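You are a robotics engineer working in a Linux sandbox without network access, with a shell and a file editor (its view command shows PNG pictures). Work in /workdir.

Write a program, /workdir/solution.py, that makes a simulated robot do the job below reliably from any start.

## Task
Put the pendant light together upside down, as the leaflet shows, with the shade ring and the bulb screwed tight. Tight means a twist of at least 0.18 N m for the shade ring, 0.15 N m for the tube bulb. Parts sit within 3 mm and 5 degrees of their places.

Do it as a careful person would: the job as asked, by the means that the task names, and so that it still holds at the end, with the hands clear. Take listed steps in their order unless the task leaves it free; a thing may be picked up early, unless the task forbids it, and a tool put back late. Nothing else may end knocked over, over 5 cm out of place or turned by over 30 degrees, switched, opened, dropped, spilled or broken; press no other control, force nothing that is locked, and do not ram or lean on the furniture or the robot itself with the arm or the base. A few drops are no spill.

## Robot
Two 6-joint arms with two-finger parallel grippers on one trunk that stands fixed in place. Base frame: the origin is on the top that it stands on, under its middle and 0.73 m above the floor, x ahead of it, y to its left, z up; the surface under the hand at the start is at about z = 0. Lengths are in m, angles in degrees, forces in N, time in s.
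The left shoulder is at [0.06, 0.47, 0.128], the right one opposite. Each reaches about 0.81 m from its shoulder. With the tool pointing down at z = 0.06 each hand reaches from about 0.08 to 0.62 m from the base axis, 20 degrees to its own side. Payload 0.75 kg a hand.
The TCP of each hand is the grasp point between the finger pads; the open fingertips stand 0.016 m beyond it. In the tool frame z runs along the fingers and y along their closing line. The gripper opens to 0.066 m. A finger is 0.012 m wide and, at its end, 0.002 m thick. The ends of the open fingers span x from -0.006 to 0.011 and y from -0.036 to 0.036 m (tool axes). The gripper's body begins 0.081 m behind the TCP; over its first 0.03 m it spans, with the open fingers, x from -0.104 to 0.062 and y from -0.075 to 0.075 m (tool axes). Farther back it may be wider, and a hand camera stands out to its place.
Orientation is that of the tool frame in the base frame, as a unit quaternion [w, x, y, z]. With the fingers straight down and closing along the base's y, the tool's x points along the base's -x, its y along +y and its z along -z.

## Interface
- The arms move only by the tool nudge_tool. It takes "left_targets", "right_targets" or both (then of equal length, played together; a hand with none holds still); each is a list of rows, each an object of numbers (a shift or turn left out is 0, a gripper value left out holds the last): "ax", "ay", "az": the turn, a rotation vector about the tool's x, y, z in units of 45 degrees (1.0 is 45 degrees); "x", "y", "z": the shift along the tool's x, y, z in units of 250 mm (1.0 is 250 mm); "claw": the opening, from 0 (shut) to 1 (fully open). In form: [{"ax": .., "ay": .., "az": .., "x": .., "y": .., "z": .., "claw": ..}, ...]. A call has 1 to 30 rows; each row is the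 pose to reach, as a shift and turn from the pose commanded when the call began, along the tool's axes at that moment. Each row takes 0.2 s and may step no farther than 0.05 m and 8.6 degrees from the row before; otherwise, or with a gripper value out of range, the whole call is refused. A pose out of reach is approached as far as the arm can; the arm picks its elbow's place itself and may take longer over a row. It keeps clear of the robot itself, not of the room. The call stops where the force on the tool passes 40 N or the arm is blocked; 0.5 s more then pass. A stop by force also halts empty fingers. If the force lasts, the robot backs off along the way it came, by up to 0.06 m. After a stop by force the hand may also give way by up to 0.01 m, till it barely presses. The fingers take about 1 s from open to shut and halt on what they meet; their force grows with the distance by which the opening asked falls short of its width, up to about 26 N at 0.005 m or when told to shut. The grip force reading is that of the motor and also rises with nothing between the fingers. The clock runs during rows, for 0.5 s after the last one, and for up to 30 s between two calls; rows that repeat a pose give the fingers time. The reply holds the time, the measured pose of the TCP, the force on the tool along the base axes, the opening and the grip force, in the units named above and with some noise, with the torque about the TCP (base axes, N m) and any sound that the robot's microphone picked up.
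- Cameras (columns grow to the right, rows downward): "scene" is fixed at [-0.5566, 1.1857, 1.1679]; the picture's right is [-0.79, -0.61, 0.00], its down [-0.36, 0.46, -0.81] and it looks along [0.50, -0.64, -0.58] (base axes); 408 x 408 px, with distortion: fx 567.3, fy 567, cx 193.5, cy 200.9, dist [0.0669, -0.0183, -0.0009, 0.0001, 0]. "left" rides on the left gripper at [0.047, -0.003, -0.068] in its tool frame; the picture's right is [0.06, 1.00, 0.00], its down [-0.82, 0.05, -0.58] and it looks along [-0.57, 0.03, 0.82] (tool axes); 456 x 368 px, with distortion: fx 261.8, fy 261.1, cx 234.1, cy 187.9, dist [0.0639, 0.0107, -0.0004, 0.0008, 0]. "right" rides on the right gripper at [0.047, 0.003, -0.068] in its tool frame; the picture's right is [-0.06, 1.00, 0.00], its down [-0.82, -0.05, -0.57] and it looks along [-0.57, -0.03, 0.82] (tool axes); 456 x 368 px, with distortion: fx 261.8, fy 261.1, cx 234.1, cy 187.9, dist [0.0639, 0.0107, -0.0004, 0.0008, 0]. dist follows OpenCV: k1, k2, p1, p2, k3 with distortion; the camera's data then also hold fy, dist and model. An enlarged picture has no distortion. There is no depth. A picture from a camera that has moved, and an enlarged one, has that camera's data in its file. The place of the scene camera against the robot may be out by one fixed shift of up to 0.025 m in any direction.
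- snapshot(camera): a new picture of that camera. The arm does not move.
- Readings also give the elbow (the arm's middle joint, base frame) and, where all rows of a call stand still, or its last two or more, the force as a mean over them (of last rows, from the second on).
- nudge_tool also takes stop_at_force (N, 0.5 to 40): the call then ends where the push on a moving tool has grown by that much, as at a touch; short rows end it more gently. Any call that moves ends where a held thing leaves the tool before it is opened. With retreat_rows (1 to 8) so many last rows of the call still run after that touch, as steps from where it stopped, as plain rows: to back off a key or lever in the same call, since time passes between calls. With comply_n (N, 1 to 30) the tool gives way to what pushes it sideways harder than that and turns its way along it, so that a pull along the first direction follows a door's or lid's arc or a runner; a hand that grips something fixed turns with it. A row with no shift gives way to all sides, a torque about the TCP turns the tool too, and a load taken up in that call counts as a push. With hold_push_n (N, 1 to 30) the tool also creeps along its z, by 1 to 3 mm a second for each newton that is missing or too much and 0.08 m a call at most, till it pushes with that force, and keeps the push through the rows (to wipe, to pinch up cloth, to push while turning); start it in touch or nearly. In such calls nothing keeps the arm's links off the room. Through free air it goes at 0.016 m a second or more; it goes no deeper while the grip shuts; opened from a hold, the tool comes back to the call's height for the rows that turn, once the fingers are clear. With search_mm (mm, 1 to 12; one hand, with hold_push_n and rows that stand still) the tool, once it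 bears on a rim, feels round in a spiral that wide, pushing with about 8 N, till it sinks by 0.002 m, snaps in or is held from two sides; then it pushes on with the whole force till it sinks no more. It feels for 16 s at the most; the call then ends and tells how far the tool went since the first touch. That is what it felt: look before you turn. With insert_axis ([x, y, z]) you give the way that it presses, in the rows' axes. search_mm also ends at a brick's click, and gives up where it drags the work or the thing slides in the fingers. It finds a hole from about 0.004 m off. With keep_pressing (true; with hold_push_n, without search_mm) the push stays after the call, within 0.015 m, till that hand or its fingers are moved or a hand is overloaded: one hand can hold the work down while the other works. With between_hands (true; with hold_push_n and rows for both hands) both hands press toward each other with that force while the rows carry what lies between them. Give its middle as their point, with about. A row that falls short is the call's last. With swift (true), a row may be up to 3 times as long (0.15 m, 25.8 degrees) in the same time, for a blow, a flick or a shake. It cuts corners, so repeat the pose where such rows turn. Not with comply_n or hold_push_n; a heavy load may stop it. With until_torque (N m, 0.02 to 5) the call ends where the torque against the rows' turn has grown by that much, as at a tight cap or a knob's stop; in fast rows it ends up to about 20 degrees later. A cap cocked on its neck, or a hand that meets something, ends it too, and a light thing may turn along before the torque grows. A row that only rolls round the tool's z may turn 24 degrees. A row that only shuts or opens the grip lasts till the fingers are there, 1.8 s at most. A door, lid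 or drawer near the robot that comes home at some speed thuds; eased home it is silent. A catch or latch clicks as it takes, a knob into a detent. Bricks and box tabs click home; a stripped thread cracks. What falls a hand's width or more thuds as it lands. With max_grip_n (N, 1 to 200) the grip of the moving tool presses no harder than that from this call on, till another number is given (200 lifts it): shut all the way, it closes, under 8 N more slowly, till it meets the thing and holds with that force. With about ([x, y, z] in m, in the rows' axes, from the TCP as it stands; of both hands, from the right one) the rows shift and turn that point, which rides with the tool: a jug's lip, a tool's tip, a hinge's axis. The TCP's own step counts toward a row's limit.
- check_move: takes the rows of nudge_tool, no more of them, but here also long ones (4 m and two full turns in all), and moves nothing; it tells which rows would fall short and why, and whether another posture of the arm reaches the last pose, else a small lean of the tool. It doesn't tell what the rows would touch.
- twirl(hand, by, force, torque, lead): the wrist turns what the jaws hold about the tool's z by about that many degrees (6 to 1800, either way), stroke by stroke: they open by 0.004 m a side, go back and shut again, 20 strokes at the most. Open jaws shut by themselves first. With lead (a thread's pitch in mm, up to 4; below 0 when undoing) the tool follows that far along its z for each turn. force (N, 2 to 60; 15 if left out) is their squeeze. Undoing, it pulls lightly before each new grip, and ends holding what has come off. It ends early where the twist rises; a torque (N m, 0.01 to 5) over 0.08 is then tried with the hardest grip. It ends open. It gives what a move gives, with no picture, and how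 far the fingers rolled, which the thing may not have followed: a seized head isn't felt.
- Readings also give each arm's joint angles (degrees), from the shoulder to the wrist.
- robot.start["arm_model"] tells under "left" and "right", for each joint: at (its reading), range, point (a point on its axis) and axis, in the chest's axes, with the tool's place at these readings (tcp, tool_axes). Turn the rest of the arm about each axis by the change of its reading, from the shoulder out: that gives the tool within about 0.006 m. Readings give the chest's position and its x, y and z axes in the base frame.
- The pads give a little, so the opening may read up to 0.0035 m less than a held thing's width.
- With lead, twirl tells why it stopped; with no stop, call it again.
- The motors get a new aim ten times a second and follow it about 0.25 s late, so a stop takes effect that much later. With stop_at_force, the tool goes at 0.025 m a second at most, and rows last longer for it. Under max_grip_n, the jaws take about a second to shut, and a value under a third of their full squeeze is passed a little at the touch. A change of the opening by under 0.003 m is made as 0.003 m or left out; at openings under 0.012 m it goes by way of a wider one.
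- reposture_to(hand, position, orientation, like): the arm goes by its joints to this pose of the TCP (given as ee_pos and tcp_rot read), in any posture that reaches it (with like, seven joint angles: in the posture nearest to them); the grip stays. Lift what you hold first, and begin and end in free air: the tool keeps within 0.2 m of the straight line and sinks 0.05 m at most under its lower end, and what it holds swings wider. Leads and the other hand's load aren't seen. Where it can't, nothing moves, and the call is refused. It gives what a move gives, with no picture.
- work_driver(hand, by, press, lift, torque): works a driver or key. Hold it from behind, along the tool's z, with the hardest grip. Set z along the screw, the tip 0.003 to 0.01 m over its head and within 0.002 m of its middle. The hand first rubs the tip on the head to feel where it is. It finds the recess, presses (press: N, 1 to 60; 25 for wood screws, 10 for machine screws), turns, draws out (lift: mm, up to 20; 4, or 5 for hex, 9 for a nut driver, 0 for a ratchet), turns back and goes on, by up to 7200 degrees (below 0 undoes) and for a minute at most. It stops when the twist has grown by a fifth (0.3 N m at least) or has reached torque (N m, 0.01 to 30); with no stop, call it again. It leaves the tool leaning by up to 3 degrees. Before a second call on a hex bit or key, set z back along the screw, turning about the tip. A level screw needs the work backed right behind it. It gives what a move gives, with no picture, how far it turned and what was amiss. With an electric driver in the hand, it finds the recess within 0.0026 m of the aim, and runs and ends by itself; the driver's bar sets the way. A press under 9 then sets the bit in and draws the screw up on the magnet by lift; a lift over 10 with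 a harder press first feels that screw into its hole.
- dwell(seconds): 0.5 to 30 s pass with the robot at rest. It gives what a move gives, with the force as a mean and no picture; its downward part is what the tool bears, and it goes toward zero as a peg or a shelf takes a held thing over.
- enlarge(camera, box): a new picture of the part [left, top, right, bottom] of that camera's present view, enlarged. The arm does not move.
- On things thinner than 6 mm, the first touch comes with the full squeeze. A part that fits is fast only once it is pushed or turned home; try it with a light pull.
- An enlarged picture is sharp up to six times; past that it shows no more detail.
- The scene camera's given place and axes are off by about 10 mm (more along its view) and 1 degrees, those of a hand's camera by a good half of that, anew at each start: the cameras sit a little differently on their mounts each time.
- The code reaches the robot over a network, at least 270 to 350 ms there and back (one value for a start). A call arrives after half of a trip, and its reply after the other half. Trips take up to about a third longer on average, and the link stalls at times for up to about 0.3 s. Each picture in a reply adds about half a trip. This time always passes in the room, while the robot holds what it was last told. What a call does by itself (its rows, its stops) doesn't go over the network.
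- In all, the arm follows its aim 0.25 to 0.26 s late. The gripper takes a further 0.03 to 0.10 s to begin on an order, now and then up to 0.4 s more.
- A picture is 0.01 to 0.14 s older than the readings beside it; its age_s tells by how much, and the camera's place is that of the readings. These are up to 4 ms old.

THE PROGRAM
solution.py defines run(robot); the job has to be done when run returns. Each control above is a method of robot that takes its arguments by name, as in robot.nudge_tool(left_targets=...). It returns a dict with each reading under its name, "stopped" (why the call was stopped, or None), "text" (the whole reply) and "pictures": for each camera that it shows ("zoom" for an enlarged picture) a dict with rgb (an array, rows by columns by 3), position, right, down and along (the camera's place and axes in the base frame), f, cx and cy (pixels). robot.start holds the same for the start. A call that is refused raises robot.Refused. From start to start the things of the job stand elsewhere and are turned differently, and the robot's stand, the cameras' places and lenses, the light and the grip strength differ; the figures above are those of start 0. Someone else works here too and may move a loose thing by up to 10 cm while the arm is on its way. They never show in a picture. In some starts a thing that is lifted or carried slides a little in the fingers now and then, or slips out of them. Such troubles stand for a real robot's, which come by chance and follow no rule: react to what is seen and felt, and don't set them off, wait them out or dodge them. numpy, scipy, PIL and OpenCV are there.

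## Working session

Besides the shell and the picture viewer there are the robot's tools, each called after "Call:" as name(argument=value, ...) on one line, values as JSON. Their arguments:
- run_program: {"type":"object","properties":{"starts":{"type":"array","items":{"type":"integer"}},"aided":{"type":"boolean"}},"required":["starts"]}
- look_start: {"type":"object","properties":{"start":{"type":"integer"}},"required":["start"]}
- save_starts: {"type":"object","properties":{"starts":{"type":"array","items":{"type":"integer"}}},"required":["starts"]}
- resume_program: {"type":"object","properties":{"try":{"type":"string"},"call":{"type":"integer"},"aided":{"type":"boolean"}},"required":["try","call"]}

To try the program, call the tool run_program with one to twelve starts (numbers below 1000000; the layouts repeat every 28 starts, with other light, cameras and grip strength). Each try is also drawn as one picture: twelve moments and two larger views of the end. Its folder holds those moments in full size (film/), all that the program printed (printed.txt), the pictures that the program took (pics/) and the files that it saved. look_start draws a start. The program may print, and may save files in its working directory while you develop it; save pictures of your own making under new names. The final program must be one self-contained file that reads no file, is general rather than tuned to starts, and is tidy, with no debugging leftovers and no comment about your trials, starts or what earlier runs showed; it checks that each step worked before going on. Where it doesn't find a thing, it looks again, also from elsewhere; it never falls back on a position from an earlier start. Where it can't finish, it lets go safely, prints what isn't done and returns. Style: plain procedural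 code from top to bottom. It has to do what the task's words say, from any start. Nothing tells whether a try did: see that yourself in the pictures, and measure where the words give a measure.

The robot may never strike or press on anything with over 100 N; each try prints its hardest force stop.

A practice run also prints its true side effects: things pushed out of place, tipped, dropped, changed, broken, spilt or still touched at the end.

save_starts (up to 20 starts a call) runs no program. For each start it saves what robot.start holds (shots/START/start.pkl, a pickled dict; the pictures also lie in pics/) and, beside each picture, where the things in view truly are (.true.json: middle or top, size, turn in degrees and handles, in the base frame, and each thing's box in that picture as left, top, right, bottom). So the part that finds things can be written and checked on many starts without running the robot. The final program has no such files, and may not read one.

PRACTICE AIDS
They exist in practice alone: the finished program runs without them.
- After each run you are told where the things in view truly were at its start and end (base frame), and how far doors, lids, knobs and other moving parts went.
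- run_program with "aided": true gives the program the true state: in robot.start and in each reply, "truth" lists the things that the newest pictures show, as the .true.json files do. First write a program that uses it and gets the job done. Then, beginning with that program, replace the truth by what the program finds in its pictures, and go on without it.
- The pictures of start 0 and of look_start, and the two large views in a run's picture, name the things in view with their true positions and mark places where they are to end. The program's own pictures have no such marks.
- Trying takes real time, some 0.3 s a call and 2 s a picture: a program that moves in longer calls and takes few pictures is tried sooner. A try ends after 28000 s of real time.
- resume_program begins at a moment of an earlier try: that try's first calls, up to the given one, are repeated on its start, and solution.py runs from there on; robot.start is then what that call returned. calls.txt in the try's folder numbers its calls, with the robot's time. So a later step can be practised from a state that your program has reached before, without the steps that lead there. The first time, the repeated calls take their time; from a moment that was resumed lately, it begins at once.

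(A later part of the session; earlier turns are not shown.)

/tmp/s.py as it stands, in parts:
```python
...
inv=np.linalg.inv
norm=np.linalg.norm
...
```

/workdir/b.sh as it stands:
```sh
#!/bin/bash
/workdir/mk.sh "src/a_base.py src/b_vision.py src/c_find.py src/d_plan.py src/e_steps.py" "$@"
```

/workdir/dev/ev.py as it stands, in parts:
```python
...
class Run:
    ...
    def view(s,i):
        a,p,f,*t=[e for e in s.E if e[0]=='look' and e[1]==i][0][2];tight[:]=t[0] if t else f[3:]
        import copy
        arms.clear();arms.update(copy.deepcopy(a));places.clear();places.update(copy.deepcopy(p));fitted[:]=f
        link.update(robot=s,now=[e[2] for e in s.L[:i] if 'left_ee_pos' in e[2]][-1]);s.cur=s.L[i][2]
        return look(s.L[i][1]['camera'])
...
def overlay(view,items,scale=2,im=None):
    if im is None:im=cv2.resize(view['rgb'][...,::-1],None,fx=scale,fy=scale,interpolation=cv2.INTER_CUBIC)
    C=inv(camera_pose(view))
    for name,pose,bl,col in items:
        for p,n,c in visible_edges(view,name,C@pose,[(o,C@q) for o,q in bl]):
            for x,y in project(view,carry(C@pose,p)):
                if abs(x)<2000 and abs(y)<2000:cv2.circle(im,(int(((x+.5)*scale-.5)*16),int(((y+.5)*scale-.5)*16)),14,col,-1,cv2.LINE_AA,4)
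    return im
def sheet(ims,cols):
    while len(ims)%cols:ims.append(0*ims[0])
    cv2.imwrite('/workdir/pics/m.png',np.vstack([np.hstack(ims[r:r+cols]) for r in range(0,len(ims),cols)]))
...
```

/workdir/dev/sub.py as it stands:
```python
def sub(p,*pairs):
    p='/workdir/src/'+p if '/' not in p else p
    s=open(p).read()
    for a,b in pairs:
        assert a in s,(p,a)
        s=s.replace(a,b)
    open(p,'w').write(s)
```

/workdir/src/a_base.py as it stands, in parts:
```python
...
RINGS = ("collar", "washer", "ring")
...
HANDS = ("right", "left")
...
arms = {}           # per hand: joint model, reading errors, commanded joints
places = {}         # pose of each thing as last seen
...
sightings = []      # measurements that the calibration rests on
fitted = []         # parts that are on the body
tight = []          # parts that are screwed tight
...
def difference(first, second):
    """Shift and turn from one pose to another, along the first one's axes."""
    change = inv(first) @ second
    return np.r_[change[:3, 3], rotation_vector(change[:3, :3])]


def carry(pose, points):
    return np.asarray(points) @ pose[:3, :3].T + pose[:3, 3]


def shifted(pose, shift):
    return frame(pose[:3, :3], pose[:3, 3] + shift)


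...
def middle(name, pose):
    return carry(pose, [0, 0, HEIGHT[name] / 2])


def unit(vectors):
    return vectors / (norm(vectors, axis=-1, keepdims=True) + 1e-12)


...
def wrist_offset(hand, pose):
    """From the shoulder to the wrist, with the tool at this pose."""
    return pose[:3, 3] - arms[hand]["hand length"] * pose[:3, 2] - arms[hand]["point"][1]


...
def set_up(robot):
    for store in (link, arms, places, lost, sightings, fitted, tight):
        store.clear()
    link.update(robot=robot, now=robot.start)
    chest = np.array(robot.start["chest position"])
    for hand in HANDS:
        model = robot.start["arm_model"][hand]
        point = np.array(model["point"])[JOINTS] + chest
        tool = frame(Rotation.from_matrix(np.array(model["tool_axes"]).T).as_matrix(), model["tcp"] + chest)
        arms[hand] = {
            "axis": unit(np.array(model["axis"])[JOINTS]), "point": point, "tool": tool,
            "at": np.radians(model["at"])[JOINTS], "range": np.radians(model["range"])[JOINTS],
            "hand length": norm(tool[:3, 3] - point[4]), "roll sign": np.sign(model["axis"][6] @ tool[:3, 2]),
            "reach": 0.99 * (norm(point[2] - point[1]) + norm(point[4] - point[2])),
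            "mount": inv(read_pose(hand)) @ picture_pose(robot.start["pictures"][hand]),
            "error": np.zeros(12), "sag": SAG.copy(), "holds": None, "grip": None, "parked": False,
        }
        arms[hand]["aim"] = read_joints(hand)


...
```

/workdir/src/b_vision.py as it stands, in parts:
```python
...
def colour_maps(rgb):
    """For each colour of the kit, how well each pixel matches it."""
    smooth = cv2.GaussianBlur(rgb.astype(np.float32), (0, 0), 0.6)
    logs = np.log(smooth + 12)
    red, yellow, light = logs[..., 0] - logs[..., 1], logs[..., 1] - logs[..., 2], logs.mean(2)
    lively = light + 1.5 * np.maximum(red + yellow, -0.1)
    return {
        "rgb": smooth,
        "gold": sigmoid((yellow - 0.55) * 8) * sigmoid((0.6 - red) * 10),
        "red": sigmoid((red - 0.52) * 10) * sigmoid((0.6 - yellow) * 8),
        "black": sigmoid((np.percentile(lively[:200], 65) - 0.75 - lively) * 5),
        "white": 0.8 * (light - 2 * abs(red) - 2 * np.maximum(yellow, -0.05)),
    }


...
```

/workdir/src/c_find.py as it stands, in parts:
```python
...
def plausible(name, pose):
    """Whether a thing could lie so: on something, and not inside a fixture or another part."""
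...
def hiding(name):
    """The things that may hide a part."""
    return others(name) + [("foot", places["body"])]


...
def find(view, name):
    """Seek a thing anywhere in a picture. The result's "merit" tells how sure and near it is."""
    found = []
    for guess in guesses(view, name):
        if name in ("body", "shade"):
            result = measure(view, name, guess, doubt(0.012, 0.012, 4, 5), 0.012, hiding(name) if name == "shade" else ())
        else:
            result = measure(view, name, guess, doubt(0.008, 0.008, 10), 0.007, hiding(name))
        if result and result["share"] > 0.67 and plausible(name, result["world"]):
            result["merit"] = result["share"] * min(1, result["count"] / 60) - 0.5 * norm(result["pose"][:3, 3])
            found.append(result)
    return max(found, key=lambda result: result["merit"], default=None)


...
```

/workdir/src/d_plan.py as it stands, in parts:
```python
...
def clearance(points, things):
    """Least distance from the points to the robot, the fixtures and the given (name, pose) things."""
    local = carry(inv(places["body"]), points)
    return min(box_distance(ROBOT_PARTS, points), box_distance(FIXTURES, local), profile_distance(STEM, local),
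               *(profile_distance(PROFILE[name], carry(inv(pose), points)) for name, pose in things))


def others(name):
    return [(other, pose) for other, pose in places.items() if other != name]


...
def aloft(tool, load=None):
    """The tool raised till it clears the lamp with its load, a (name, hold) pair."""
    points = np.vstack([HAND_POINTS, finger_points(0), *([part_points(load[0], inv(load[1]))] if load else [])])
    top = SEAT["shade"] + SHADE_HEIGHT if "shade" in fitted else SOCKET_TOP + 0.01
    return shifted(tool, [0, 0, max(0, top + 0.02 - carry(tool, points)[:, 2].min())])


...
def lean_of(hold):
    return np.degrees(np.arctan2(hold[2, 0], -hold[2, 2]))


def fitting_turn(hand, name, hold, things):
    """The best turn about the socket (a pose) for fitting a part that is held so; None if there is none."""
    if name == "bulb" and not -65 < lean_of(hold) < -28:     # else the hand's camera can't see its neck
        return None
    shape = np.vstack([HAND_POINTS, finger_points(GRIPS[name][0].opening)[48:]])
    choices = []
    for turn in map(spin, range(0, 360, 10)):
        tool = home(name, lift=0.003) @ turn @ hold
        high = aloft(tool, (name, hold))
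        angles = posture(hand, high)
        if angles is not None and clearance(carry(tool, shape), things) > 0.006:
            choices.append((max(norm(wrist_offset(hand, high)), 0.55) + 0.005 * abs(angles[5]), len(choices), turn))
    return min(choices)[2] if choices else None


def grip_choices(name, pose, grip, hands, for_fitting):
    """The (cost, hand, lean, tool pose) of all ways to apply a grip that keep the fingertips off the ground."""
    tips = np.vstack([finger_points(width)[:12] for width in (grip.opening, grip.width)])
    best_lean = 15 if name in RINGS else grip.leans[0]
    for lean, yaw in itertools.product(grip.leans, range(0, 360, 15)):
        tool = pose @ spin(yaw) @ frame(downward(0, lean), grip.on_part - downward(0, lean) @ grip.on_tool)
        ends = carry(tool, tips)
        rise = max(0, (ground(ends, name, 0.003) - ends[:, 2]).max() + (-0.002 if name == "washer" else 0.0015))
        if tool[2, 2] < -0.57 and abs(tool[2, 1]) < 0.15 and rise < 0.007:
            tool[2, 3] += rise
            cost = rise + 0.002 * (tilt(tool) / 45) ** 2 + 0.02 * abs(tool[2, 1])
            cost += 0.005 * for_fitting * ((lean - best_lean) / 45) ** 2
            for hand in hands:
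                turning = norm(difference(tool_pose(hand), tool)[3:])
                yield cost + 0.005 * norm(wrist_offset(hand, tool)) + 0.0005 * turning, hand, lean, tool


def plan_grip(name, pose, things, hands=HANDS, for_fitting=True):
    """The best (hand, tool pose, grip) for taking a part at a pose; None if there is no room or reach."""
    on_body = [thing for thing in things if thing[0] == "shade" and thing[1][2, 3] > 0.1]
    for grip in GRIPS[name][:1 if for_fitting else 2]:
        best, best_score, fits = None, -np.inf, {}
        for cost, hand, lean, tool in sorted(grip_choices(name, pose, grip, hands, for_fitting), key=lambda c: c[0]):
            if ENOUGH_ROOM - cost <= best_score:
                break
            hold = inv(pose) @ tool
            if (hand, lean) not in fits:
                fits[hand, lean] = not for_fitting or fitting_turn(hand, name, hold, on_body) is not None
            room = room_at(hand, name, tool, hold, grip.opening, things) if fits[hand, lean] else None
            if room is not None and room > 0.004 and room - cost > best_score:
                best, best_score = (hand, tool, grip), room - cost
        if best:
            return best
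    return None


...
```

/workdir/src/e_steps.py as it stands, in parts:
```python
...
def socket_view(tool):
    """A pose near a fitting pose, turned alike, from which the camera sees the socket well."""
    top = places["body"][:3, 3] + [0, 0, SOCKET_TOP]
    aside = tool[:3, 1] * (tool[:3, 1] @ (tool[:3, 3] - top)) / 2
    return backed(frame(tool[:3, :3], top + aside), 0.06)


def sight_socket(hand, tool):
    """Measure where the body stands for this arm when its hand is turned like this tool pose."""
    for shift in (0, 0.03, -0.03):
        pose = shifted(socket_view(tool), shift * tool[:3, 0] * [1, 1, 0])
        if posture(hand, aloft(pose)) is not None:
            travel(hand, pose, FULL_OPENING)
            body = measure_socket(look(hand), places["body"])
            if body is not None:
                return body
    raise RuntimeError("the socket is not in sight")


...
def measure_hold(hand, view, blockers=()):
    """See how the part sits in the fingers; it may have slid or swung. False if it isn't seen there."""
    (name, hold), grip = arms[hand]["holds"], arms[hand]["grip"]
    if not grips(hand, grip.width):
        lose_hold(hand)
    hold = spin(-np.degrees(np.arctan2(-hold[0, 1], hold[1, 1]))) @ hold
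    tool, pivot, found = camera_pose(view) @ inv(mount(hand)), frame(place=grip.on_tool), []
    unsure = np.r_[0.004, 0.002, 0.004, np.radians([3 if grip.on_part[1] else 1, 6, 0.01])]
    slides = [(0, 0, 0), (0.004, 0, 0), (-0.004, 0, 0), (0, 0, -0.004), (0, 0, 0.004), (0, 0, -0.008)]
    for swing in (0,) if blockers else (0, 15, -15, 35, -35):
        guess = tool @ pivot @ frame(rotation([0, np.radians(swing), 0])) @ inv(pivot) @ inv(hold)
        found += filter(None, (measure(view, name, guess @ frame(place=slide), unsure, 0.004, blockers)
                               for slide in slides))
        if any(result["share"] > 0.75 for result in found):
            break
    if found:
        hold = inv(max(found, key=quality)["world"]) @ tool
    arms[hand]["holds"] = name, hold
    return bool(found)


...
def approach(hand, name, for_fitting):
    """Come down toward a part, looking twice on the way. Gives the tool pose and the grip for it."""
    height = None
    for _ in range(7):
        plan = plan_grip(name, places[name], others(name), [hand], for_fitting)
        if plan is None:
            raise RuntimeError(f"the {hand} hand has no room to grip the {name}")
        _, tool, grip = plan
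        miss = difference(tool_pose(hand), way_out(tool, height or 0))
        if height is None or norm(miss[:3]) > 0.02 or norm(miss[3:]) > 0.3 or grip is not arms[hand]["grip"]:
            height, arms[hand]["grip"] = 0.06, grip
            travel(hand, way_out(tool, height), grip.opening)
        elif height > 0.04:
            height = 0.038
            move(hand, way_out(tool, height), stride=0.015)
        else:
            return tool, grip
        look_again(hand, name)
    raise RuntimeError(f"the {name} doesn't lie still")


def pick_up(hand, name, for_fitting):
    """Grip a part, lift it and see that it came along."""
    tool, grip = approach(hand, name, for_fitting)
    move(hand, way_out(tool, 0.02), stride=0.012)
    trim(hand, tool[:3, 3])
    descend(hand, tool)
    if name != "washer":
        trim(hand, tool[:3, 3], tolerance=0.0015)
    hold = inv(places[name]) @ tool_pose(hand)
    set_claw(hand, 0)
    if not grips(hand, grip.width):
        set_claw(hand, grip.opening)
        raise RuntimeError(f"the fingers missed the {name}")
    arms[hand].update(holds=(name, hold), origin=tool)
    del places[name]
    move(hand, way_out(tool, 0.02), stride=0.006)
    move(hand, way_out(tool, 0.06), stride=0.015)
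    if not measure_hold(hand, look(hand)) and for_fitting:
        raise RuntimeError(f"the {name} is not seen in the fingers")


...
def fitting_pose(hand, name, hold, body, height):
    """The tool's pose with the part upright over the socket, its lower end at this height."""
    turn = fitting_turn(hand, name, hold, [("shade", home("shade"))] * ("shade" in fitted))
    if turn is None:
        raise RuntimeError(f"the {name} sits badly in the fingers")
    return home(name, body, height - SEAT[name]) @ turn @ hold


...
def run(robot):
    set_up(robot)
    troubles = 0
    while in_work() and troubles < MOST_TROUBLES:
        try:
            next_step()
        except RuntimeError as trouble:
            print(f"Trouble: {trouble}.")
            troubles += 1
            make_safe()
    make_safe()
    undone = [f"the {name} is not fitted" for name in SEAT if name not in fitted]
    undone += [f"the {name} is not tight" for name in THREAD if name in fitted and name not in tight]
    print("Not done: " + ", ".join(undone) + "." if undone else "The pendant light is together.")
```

View /workdir/pics/m.png

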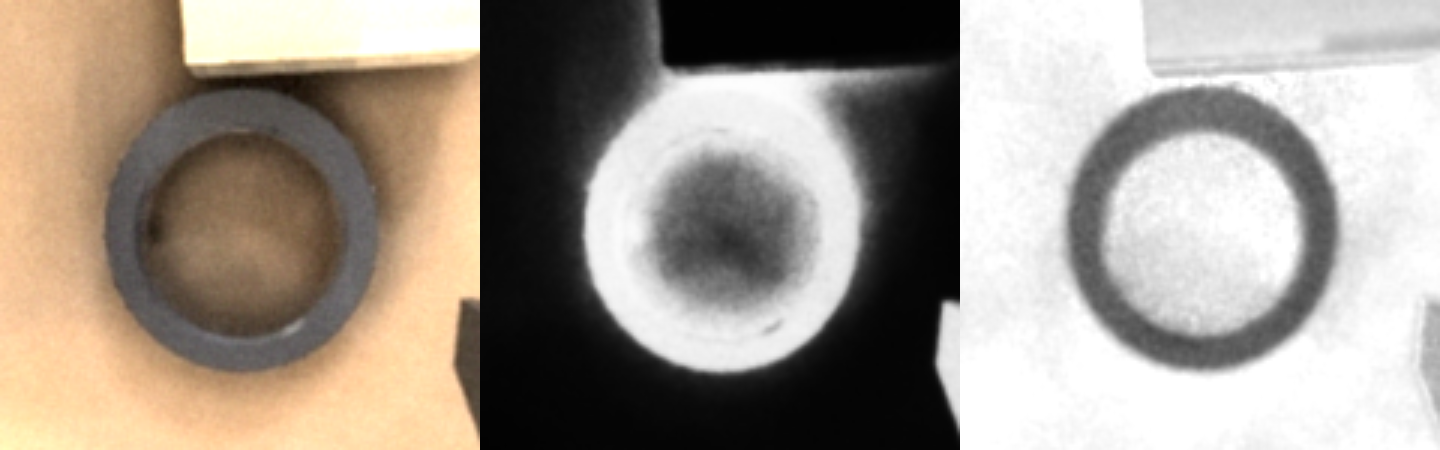

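```bash
cd /workdir && cat > /tmp/a.py <<'E'
exec(open('dev/ev.py').read().split("if __name__")[0])
R=Run('027_start5r')
ims=[]
import copy
v=R.view([i for i in R.looks if i>35][0]);P=copy.deepcopy(places);A=copy.deepcopy(arms)
for i in R.looks:
    if i>35:break
    v=R.view(i);arms.update(A);places.clear();places.update({k:P[k] for k in P if k!='ring'})
    r=find(v,'ring')
    if r:
        print(i,r['merit'],r['share'],r['count'],(middle('ring',r['world'])-places['body'][:3,3])*1000)
        if r['merit']>.55:ims.append(overlay(v,[('ring',r['world'],hiding('ring'),(0,255,0))],1.5))
sheet(ims,2)
R=Run('027_start1r');v=R.view(R.looks[-1]);arms['right']['holds']=None
hand,tool,g=plan_grip('collar',places['collar'],others('collar'));hold=inv(places['collar'])@tool
f=fitting_pose(hand,'collar',hold,places['body'],0.16);print(hand,lean_of(hold),f[:3,3]*1000,norm(wrist_offset(hand,f)),arms[hand]['reach'])
s=socket_view(f);print(s[:3,3]*1000,norm(wrist_offset(hand,s)),aloft(s)[:3,3]*1000, aloft(f,('collar',hold))[:3,3]*1000)
E
python3 /tmp/a.py
```

```text
4 0.6589837724481385 0.9027777777777778 65 [  -1.5 -223.4   21.2]
6 0.5451805148151186 0.7870370370370371 85 [  -1.7 -225.8   24.1]
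8 0.5653647897390932 0.8073394495412844 88 [  -1.6 -225.6   23.8]
10 0.5245146775801937 0.7619047619047619 80 [  -1.5 -225.2   23.2]
12 0.5610401994851226 0.7596153846153846 79 [  -0.8 -223.1   23.4]
16 0.17652359201518647 1.0 23 [91.1 83.3 19.7]
18 0.6343341494828301 0.8787878787878788 58 [-46.2 150.6  39.7]
20 0.1865973662434008 0.851063829787234 40 [  -1.1 -215.8   20.6]
22 0.14281992793526282 0.8260869565217391 38 [  -0.3 -215.6   20.5]
24 0.27498071046054334 0.9148936170212766 43 [  -0.8 -215.6   20.5]
27 0.131616321658304 0.6875 44 [ 260.2 -138.7   22.7]
29 0.42167536343403866 0.7355371900826446 89 [   1.4 -217.6   22.7]
31 0.49439252052562993 0.7557251908396947 99 [   1.8 -219.    22.5]
33 0.12753482178669434 1.0 20 [ 91.4 -81.1  19.7]
left 0.0 [320.7  -2.1 178. ] 0.5943760791857834 0.5998175489241555
[318.1  -3.6 202. ] 0.6049148106101354 [318.1  -3.6 202. ] [320.7  -2.1 190. ]
```

View /workdir/pics/m.png

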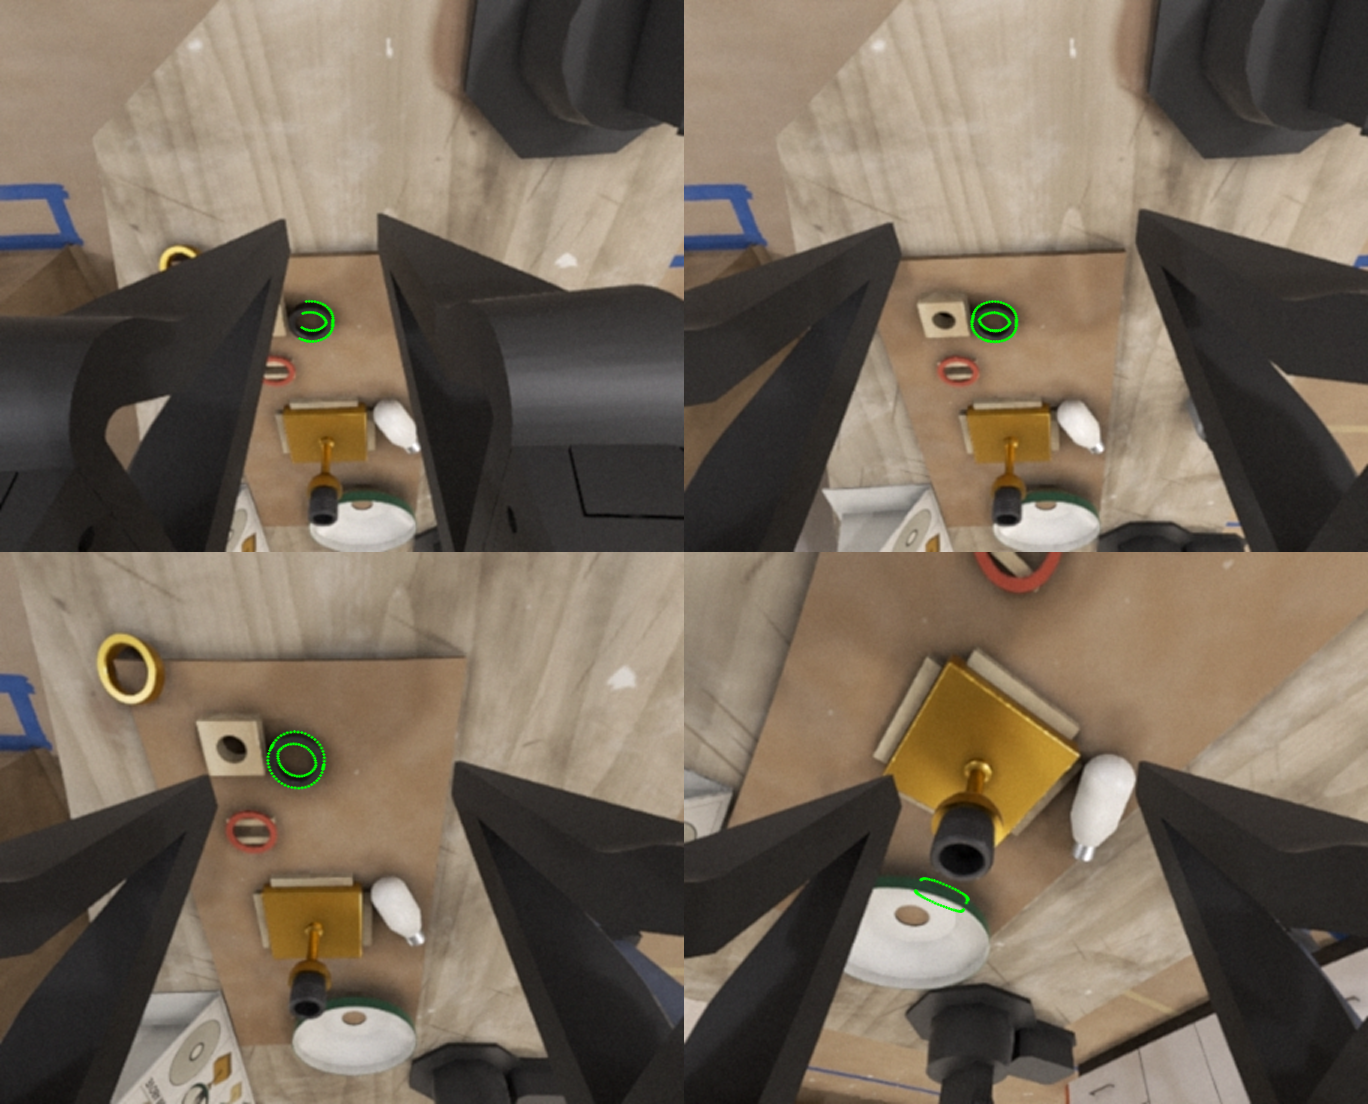

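```bash
cd /workdir && cat dev/sub.py && cat dev/t8.py && cat > /tmp/e.py <<'E'
import sys; sys.path.insert(0,'dev')
from sub import sub
sub('src/b_vision.py',
('''    lively = light + 1.5 * np.maximum(red + yellow, -0.1)
''','''    lively = light + 1.5 * np.maximum(red + yellow, -0.1)
    neutral = 1 - 1.3 * np.clip(red + yellow, -0.1, 0.6) - 2 * np.clip(-red - 0.08, 0, 0.3)
'''),
('''- 0.75 - lively) * 5),''','''- 0.75 - lively) * 5) * neutral,'''))
sub('src/c_find.py',
('''        if result and result["share"] > 0.67 and plausible(name, result["world"]):
''','''        edge_on = result and name in RINGS and abs(unit(result["pose"][:3, 3]) @ result["pose"][:3, 2]) < 0.4
        if result and result["share"] > 0.67 and not edge_on and plausible(name, result["world"]):
'''))
sub('src/a_base.py',
('''fitted = [] ''','''attempts = []       # (hand, part, tool pose) of each grip since the last part went on
fitted = [] '''),
('lost, sightings, fitted','lost, sightings, attempts, fitted'))
sub('src/d_plan.py',
('''def fitting_turn(hand, name, hold, things):''','''def fitting_turn(hand, name, hold, things, spare_reach=0.0):'''),
('''        if angles is not None and clearance(carry(tool, shape), things) > 0.006:
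            choices.append((max(norm(wrist_offset(hand, high)), 0.55) + 0.005''','''        stretch = norm(wrist_offset(hand, high))
        if (angles is not None and stretch < arms[hand]["reach"] - spare_reach
                and clearance(carry(tool, shape), things) > 0.006):
            choices.append((max(stretch, 0.55) + 0.005'''),
('fitting_turn(hand, name, hold, on_body)','fitting_turn(hand, name, hold, on_body, 0.01)'),
('''                yield cost + 0.005 * norm(wrist_offset(hand, tool)) + 0.0005 * turning, hand, lean, tool''',
'''                repeats = sum(attempt[:2] == (hand, name) and norm(difference(attempt[2], tool)[3:]) < 0.5
                              for attempt in attempts)
                effort = 0.005 * norm(wrist_offset(hand, tool)) + 0.0005 * turning + 0.003 * repeats
                yield cost + effort, hand, lean, tool'''))
sub('src/e_steps.py',
('''    for shift in (0, 0.03, -0.03):
        pose = shifted(socket_view(tool), shift * tool[:3, 0] * [1, 1, 0])
''','''    for shift in (np.zeros(3), -0.02 * unit(wrist_offset(hand, tool)), 0.03 * tool[:3, 0], -0.03 * tool[:3, 0]):
        pose = shifted(socket_view(tool), shift * [1, 1, 0])
'''))
E
python3 /tmp/e.py
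```

```text
def sub(p,*pairs):
    p='/workdir/src/'+p if '/' not in p else p
    s=open(p).read()
    for a,b in pairs:
        assert a in s,(p,a)
        s=s.replace(a,b)
    open(p,'w').write(s)
# survey detections vs truth for given run(s): merits of true / false finds
exec(open('/workdir/dev/ev.py').read().split("if __name__")[0])
import copy,multiprocessing as mp
cv2.setNumThreads(1)
def one(a):
    R=Run(a);ims=[];out=[]
    end=[i for i in R.looks if i<=36][-1]
    R.view([i for i in R.looks if i>36][0] if R.looks[-1]>36 else end);keep=copy.deepcopy((arms,places));V=[]
    for i in R.looks:
        if i>36:break
        v=R.view(i)
        if v['opening']>0.06:V.append((i,v))
    for h in HANDS:arms[h]['error']=keep[0][h]['error']
    places.clear();places.update({k:keep[1][k] for k in('body','shade')});fitted.clear()
    for name in ('bulb','washer','collar','ring'):
        T,F=[],[]
        for i,v in V:
            r=find(v,name);t=np.array(R.truth(0,name)['centre'])
            if r:
                e=(middle(name,r['world'])-places['body'][:3,3]-t+[*R.truth(0,'body')['centre'][:2],0])*1000
                (T if norm(e)<20 else F).append(int(r['merit']*100))
                if norm(e)>20:
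                    im=overlay(v,[(name,r['world'],[],(0,255,0))],.8);cv2.putText(im,'%s %d %s %d'%(a[4:],i,name,r['merit']*100),(3,14),0,.5,(0,255,255),1);ims.append((r['merit'],im))
        out.append('%s %s %s'%(name[0],sorted(T)[::-1][:3],'F%s'%sorted(F)[::-1] if F else ''))
    print(a,' | '.join(out),flush=True);return ims
with mp.Pool(2) as p:ims=sum(p.map(one,sys.argv[1:],1),[])
if ims:sheet([im for _,im in sorted(ims,key=lambda x:-x[0])][:8],4)
```

```bash
cd /workdir && cat > /tmp/e.py <<'E'
import sys; sys.path.insert(0,'dev')
from sub import sub
sub('src/a_base.py',
('''attempts = []       # (hand, part, tool pose) of each grip since the last part went on
''','''failed_grips = []   # (hand, tool pose) of the grips that ended in trouble
'''),
('lost, sightings, attempts, fitted','lost, sightings, failed_grips, fitted'),
('"holds": None, "grip": None, "parked": False,','"holds": None, "grip": None,\n            "origin": tool, "parked": False,'))
sub('src/d_plan.py',
('''                repeats = sum(attempt[:2] == (hand, name) and norm(difference(attempt[2], tool)[3:]) < 0.5
                              for attempt in attempts)
''','''                repeats = sum(which == hand and norm(difference(failed, tool) * [10, 10, 10, 1, 1, 1]) < 0.55
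                              for which, failed in failed_grips)
'''))
sub('src/e_steps.py',
('''        _, tool, grip = plan
        miss =''','''        _, tool, grip = plan
        arms[hand]["origin"] = tool
        miss ='''),
('''    arms[hand].update(holds=(name, hold), origin=tool)
''','''    arms[hand]["holds"] = name, hold
'''),
('''            troubles += 1
''','''            troubles += 1
            failed_grips.extend((hand, arms[hand]["origin"]) for hand in HANDS if not arms[hand]["parked"])
'''))
E
python3 /tmp/e.py && ./b.sh && time python3 dev/t8.py 026_start{1,2,3,4,5,6,7,8,9,10,11,12}
```

```text
026_start1 b [73]  | w [70, 66, 63]  | c [84, 81, 73]  | r [70, 70, 63] 
026_start2 b [85, 81, 80] F[59, 58] | w [69, 67, 66]  | c [82, 70, 67]  | r [77, 73, 73] 
026_start3 b [81, 77, 76] F[40, 33] | w [70, 70, 66]  | c [66, 64, 60]  | r [79, 77, 74] 
026_start4 b [83, 82, 67] F[-15] | w [70, 69, 64]  | c [82, 75, 73]  | r [74, 74, 74] 
026_start6 b [81, 81] F[48, 3] | w [68, 68, 67]  | c [80, 70, 67]  | r [80, 77, 62] F[21]
026_start5 b [85, 84, 81]  | w [68, 68, 62]  | c [] F[6] | r [72, 62, 49] F[24]
026_start7 b [82, 79, 79]  | w [69, 67, 65]  | c [81, 66, 63] F[14] | r [80, 73, 71] 
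026_start8 b [81, 69, 64] F[53] | w [68, 67, 66]  | c [80, 70, 67]  | r [81, 79, 78] 
026_start9 b [] F[24] | w [71, 67, 64]  | c [69, 63, 57]  | r [66, 65, 65] F[21]
026_start10 b [81, 69, 45]  | w [72, 72, 69]  | c [66, 60, 56] F[13] | r [72, 70, 67] 
026_start11 b [82, 72, 68]  | w [68, 66, 64]  | c [68, 64, 58]  | r [77, 76, 73] 
026_start12 b [82, 82, 78] F[3] | w [70, 70, 67]  | c [72, 62, 57] F[15] | r [70, 66, 63] 
real	1m42.386s
user	3m19.810s
sys	0m1.670s
```

View /workdir/pics/m.png

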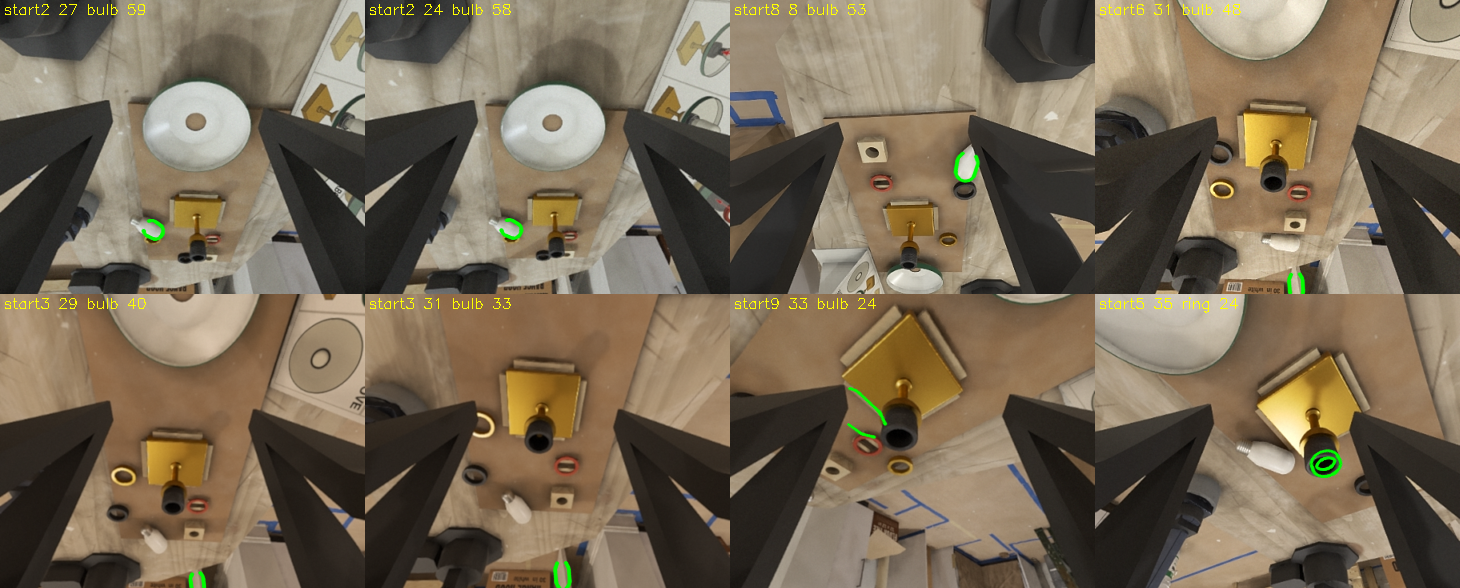

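Call:
run_program(starts=[1,5,7,8,9,10,13,14,15,16,17,18], aided=true)

```text
start 1: the program ran to its end; ended at 717 s after 420 calls; force stops 0; side effects: none; picture: runs/028_start1/film.png
truly, at the start (base frame, m): brass collar middle [0.332, 0.105, 0.018], turned -171.0 degrees; enamel shade middle [0.3, 0.28, 0.034], turned 66.0 degrees; fibre washer middle [0.375, -0.15, 0.022], turned -90.0 degrees; shade ring middle [0.281, -0.312, 0.019], turned -34.0 degrees; tube bulb middle [0.444, -0.3, 0.033], turned -31.0 degrees; pendant body middle [0.315, -0.01, 0.077], turned -90.0 degrees; light kit board middle [0.315, -0.01, 0.017], turned -90.0 degrees; leaflet middle [0.568, 0.37, 0.133], turned -90.0 degrees
truly, at the end (base frame, m): enamel shade middle [0.315, -0.009, 0.145], turned 179.0 degrees; shade ring middle [0.315, -0.01, 0.138], turned 81.0 degrees; tube bulb middle [0.315, -0.01, 0.176], turned 108.0 degrees; leaflet middle [0.568, 0.37, 0.133], turned -90.0 degrees
The pendant light is together.

start 5: the program ran to its end; ended at 650 s after 378 calls; force stops 0; side effects: none; picture: runs/028_start5/film.png
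truly, at the start (base frame, m): brass collar middle [0.45, -0.263, 0.016], turned 158.0 degrees; enamel shade middle [0.267, 0.27, 0.034], turned -22.0 degrees; fibre washer middle [0.375, -0.1, 0.022], turned -90.0 degrees; shade ring middle [0.319, -0.182, 0.019], turned -33.0 degrees; tube bulb middle [0.207, 0.015, 0.034], turned 116.0 degrees; pendant body middle [0.315, 0.04, 0.077], turned -90.0 degrees; light kit board middle [0.315, 0.04, 0.017], turned -90.0 degrees
truly, at the end (base frame, m): enamel shade middle [0.316, 0.041, 0.145], turned -31.0 degrees; fibre washer middle [0.315, 0.04, 0.129], turned 157.0 degrees; shade ring middle [0.315, 0.04, 0.138], turned -61.0 degrees; tube bulb middle [0.315, 0.04, 0.176], turned 134.0 degrees; leaflet middle [0.568, 0.42, 0.133], turned -90.0 degrees
The pendant light is together.

start 7: the program ran to its end; ended at 881 s after 514 calls; force stops 0; side effects: none; picture: runs/028_start7/film.png
truly, at the start (base frame, m): brass collar middle [0.31, -0.314, 0.018], turned -173.0 degrees; enamel shade middle [0.198, 0.236, 0.034], turned 115.0 degrees; fibre washer middle [0.325, -0.15, 0.022], turned -90.0 degrees; shade ring middle [0.214, -0.143, 0.019], turned -39.0 degrees; tube bulb middle [0.274, -0.225, 0.034], turned -109.0 degrees; pendant body middle [0.265, -0.01, 0.077], turned -90.0 degrees; light kit board middle [0.265, -0.01, 0.017], turned -90.0 degrees; leaflet middle [0.518, 0.37, 0.133], turned -90.0 degrees
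truly, at the end (base frame, m): enamel shade middle [0.266, -0.011, 0.145], turned 102.0 degrees; fibre washer middle [0.265, -0.01, 0.129], turned 130.0 degrees; shade ring middle [0.265, -0.011, 0.138], turned -116.0 degrees; tube bulb middle [0.265, -0.011, 0.176], turned -178.0 degrees; pendant body middle [0.265, -0.011, 0.077], turned -91.0 degrees; light kit board middle [0.265, -0.01, 0.017], turned -90.0 degrees; leaflet middle [0.518, 0.37, 0.133], turned -90.0 degrees
Trouble: the collar doesn't go on.
Clearing the right hand: the robot refused: 1.0015151515151515 is not a number from 0 to 1.
Clearing the right hand: the robot refused: 1.0015151515151515 is not a number from 0 to 1.
Clearing the right hand: the robot refused: 1.0015151515151515 is not a number from 0 to 1.
Trouble: the bulb is no longer there.
Clearing the right hand: the robot refused: 1.0015151515151515 is not a number from 0 to 1.
Clearing the right hand: the robot refused: 1.0015151515151515 is not a number from 0 to 1.
Clearing the right hand: the robot refused: 1.0015151515151515 is not a number from 0 to 1.
The pendant light is together.

start 8: the program ran to its end; ended at 784 s after 451 calls; force stops 0; side effects: none; picture: runs/028_start8/film.png
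truly, at the start (base frame, m): brass collar middle [0.214, 0.092, 0.018], turned -91.0 degrees; enamel shade middle [0.328, 0.274, 0.034], turned 74.0 degrees; fibre washer middle [0.375, -0.15, 0.022], turned -90.0 degrees; shade ring middle [0.176, -0.116, 0.019], turned -56.0 degrees; tube bulb middle [0.171, -0.225, 0.034], turned -108.0 degrees; pendant body middle [0.315, -0.01, 0.077], turned -90.0 degrees; light kit board middle [0.315, -0.01, 0.017], turned -90.0 degrees; leaflet middle [0.568, 0.37, 0.133], turned -90.0 degrees
truly, at the end (base frame, m): enamel shade middle [0.314, -0.011, 0.145], turned 66.0 degrees; fibre washer middle [0.314, -0.01, 0.129], turned 133.0 degrees; shade ring middle [0.314, -0.01, 0.138], turned -92.0 degrees; tube bulb middle [0.314, -0.01, 0.176], turned -106.0 degrees; leaflet middle [0.568, 0.37, 0.133], turned -90.0 degrees
Trouble: the bulb is no longer there.
The pendant light is together.

start 9: the program ran to its end; ended at 2337 s after 1187 calls; force stops 0; side effects: none; picture: runs/028_start9/film.png
truly, at the start (base frame, m): brass collar middle [0.461, -0.145, 0.018], turned -162.0 degrees; enamel shade middle [0.245, 0.207, 0.034], turned -147.0 degrees; fibre washer middle [0.375, -0.15, 0.022], turned -90.0 degrees; shade ring middle [0.21, -0.236, 0.019], turned 141.0 degrees; tube bulb middle [0.377, -0.423, 0.022], turned 130.0 degrees; pendant body middle [0.315, -0.01, 0.077], turned -90.0 degrees; light kit board middle [0.315, -0.01, 0.017], turned -90.0 degrees
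truly, at the end (base frame, m): enamel shade middle [0.314, -0.008, 0.145], turned -19.0 degrees; shade ring middle [0.315, -0.009, 0.138], turned 27.0 degrees; tube bulb middle [0.315, -0.009, 0.176], turned -105.0 degrees; leaflet middle [0.568, 0.37, 0.133], turned -90.0 degrees
Trouble: the ring doesn't get tight.
Trouble: the ring doesn't get tight.
Trouble: the ring doesn't get tight.
Trouble: the ring doesn't get tight.
Trouble: the ring doesn't get tight.
Trouble: the ring doesn't get tight.
Trouble: the ring doesn't get tight.
Trouble: the ring doesn't get tight.
Trouble: the fingers missed the ring.
The pendant light is together.

start 10: the program ran to its end; ended at 682 s after 391 calls; force stops 0; side effects: none; picture: runs/028_start10/film.png
truly, at the start (base frame, m): brass collar middle [0.129, -0.192, 0.018], turned -86.0 degrees; enamel shade middle [0.273, 0.337, 0.034], turned -45.0 degrees; fibre washer middle [0.325, -0.1, 0.022], turned -90.0 degrees; shade ring middle [0.247, -0.204, 0.019], turned -66.0 degrees; tube bulb middle [0.129, -0.043, 0.034], turned 70.0 degrees; pendant body middle [0.265, 0.04, 0.077], turned -90.0 degrees; light kit board middle [0.265, 0.04, 0.017], turned -90.0 degrees
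truly, at the end (base frame, m): enamel shade middle [0.265, 0.041, 0.145], turned -92.0 degrees; fibre washer middle [0.264, 0.041, 0.129], turned 126.0 degrees; shade ring middle [0.265, 0.04, 0.138], turned -121.0 degrees; tube bulb middle [0.265, 0.04, 0.176], turned -131.0 degrees; leaflet middle [0.518, 0.42, 0.133], turned -90.0 degrees
The pendant light is together.

start 13: the program ran to its end; ended at 1056 s after 594 calls; force stops 0; side effects: none; picture: runs/028_start13/film.png
truly, at the start (base frame, m): brass collar middle [0.167, -0.169, 0.018], turned 90.0 degrees; enamel shade middle [0.273, 0.27, 0.034], turned 28.0 degrees; fibre washer middle [0.375, -0.1, 0.022], turned -90.0 degrees; shade ring middle [0.307, -0.173, 0.019], turned -99.0 degrees; tube bulb middle [0.269, -0.248, 0.034], turned -7.0 degrees; pendant body middle [0.315, 0.04, 0.077], turned -90.0 degrees; light kit board middle [0.315, 0.04, 0.017], turned -90.0 degrees; leaflet middle [0.568, 0.42, 0.133], turned -90.0 degrees
truly, at the end (base frame, m): enamel shade middle [0.311, 0.038, 0.145], turned 18.0 degrees; fibre washer middle [0.311, 0.039, 0.129], turned -119.0 degrees; shade ring middle [0.311, 0.038, 0.138], turned 122.0 degrees; tube bulb middle [0.311, 0.038, 0.176], turned -112.0 degrees; leaflet middle [0.568, 0.42, 0.133], turned -90.0 degrees
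Trouble: the collar has slipped out of the fingers.
Trouble: the collar is not seen on the body.
Trouble: the collar is no longer there.
Trouble: the collar doesn't lie still.
The pendant light is together.

start 14: the program ran to its end; ended at 743 s after 436 calls; force stops 0; side effects: none; picture: runs/028_start14/film.png
truly, at the start (base frame, m): brass collar middle [0.268, -0.336, 0.013], turned 92.0 degrees; enamel shade middle [0.264, 0.261, 0.034], turned -114.0 degrees; fibre washer middle [0.325, -0.15, 0.022], turned -90.0 degrees; shade ring middle [0.176, -0.2, 0.019], turned -94.0 degrees; tube bulb middle [0.374, -0.24, 0.034], turned -85.0 degrees; pendant body middle [0.265, -0.01, 0.077], turned -90.0 degrees; light kit board middle [0.265, -0.01, 0.017], turned -90.0 degrees
truly, at the end (base frame, m): brass collar middle [0.261, -0.012, 0.118], turned -180.0 degrees; enamel shade middle [0.261, -0.01, 0.145], turned -179.0 degrees; fibre washer middle [0.262, -0.012, 0.129], turned -157.0 degrees; shade ring middle [0.262, -0.012, 0.138], turned 24.0 degrees; tube bulb middle [0.262, -0.012, 0.176], turned -126.0 degrees; leaflet middle [0.518, 0.37, 0.133], turned -90.0 degrees
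Trouble: the shade has slipped out of the fingers.
Trouble: the ring is no longer there.
The pendant light is together.

start 15: the program ran to its end; ended at 624 s after 361 calls; force stops 0; side effects: none; picture: runs/028_start15/film.png
truly, at the start (base frame, m): brass collar middle [0.19, -0.147, 0.018], turned -19.0 degrees; enamel shade middle [0.27, 0.207, 0.034], turned -103.0 degrees; fibre washer middle [0.375, -0.15, 0.022], turned -90.0 degrees; shade ring middle [0.206, 0.007, 0.019], turned -30.0 degrees; tube bulb middle [0.3, -0.168, 0.034], turned 87.0 degrees; pendant body middle [0.315, -0.01, 0.077], turned -90.0 degrees; light kit board middle [0.315, -0.01, 0.017], turned -90.0 degrees; leaflet middle [0.568, 0.37, 0.133], turned -90.0 degrees
truly, at the end (base frame, m): enamel shade middle [0.315, -0.011, 0.145], turned -105.0 degrees; fibre washer middle [0.315, -0.011, 0.129], turned 171.0 degrees; shade ring middle [0.315, -0.01, 0.138], turned -99.0 degrees; tube bulb middle [0.315, -0.01, 0.176], turned 167.0 degrees; leaflet middle [0.568, 0.37, 0.133], turned -90.0 degrees
The pendant light is together.

start 16: the program ran to its end; ended at 641 s after 364 calls; force stops 0; side effects: none; picture: runs/028_start16/film.png
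truly, at the start (base frame, m): brass collar middle [0.262, -0.318, 0.018], turned 65.0 degrees; enamel shade middle [0.296, 0.196, 0.034], turned 132.0 degrees; fibre washer middle [0.375, -0.15, 0.022], turned -90.0 degrees; shade ring middle [0.211, -0.04, 0.019], turned 93.0 degrees; tube bulb middle [0.342, -0.342, 0.022], turned -3.0 degrees; pendant body middle [0.315, -0.01, 0.077], turned -90.0 degrees; light kit board middle [0.315, -0.01, 0.017], turned -90.0 degrees
truly, at the end (base frame, m): enamel shade middle [0.315, -0.011, 0.145], turned 132.0 degrees; fibre washer middle [0.315, -0.01, 0.129], turned -157.0 degrees; shade ring middle [0.315, -0.01, 0.138], turned 93.0 degrees; tube bulb middle [0.315, -0.01, 0.176], turned -119.0 degrees; leaflet middle [0.568, 0.37, 0.133], turned -90.0 degrees
The pendant light is together.

start 17: the program ran to its end; ended at 700 s after 426 calls; force stops 0; side effects: none; picture: runs/028_start17/film.png
truly, at the start (base frame, m): brass collar middle [0.129, -0.018, 0.018], turned 65.0 degrees; enamel shade middle [0.215, 0.244, 0.034], turned -72.0 degrees; fibre washer middle [0.325, -0.15, 0.022], turned -90.0 degrees; shade ring middle [0.126, -0.162, 0.019], turned -152.0 degrees; tube bulb middle [0.409, -0.211, 0.034], turned -103.0 degrees; pendant body middle [0.265, -0.01, 0.077], turned -90.0 degrees; light kit board middle [0.265, -0.01, 0.017], turned -90.0 degrees; leaflet middle [0.518, 0.37, 0.133], turned -90.0 degrees
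truly, at the end (base frame, m): enamel shade middle [0.266, -0.01, 0.145], turned -77.0 degrees; fibre washer middle [0.264, -0.01, 0.129], turned 129.0 degrees; shade ring middle [0.265, -0.011, 0.138], turned 98.0 degrees; tube bulb middle [0.265, -0.011, 0.176], turned -144.0 degrees; leaflet middle [0.518, 0.37, 0.133], turned -90.0 degrees
The pendant light is together.

start 18: the program ran to its end; ended at 644 s after 390 calls; force stops 0; side effects: none; picture: runs/028_start18/film.png
truly, at the start (base frame, m): brass collar middle [0.423, -0.375, 0.006], turned -30.0 degrees; enamel shade middle [0.354, 0.173, 0.034], turned -89.0 degrees; fibre washer middle [0.375, -0.15, 0.022], turned -90.0 degrees; shade ring middle [0.243, -0.137, 0.019], turned -171.0 degrees; tube bulb middle [0.463, -0.144, 0.034], turned 166.0 degrees; pendant body middle [0.315, -0.01, 0.077], turned -90.0 degrees; light kit board middle [0.315, -0.01, 0.017], turned -90.0 degrees
truly, at the end (base frame, m): enamel shade middle [0.316, -0.01, 0.145], turned -103.0 degrees; fibre washer middle [0.315, -0.01, 0.129], turned 163.0 degrees; shade ring middle [0.315, -0.01, 0.138], turned 67.0 degrees; tube bulb middle [0.315, -0.01, 0.176], turned -122.0 degrees; pendant body middle [0.315, -0.01, 0.077], turned -91.0 degrees; light kit board middle [0.315, -0.01, 0.017], turned -90.0 degrees; leaflet middle [0.568, 0.37, 0.133], turned -90.0 degrees
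Clearing the right hand: the robot refused: 1.0015151515151515 is not a number from 0 to 1.
Clearing the right hand: the robot refused: 1.0015151515151515 is not a number from 0 to 1.
Clearing the right hand: the robot refused: 1.0015151515151515 is not a number from 0 to 1.
The pendant light is together.
```

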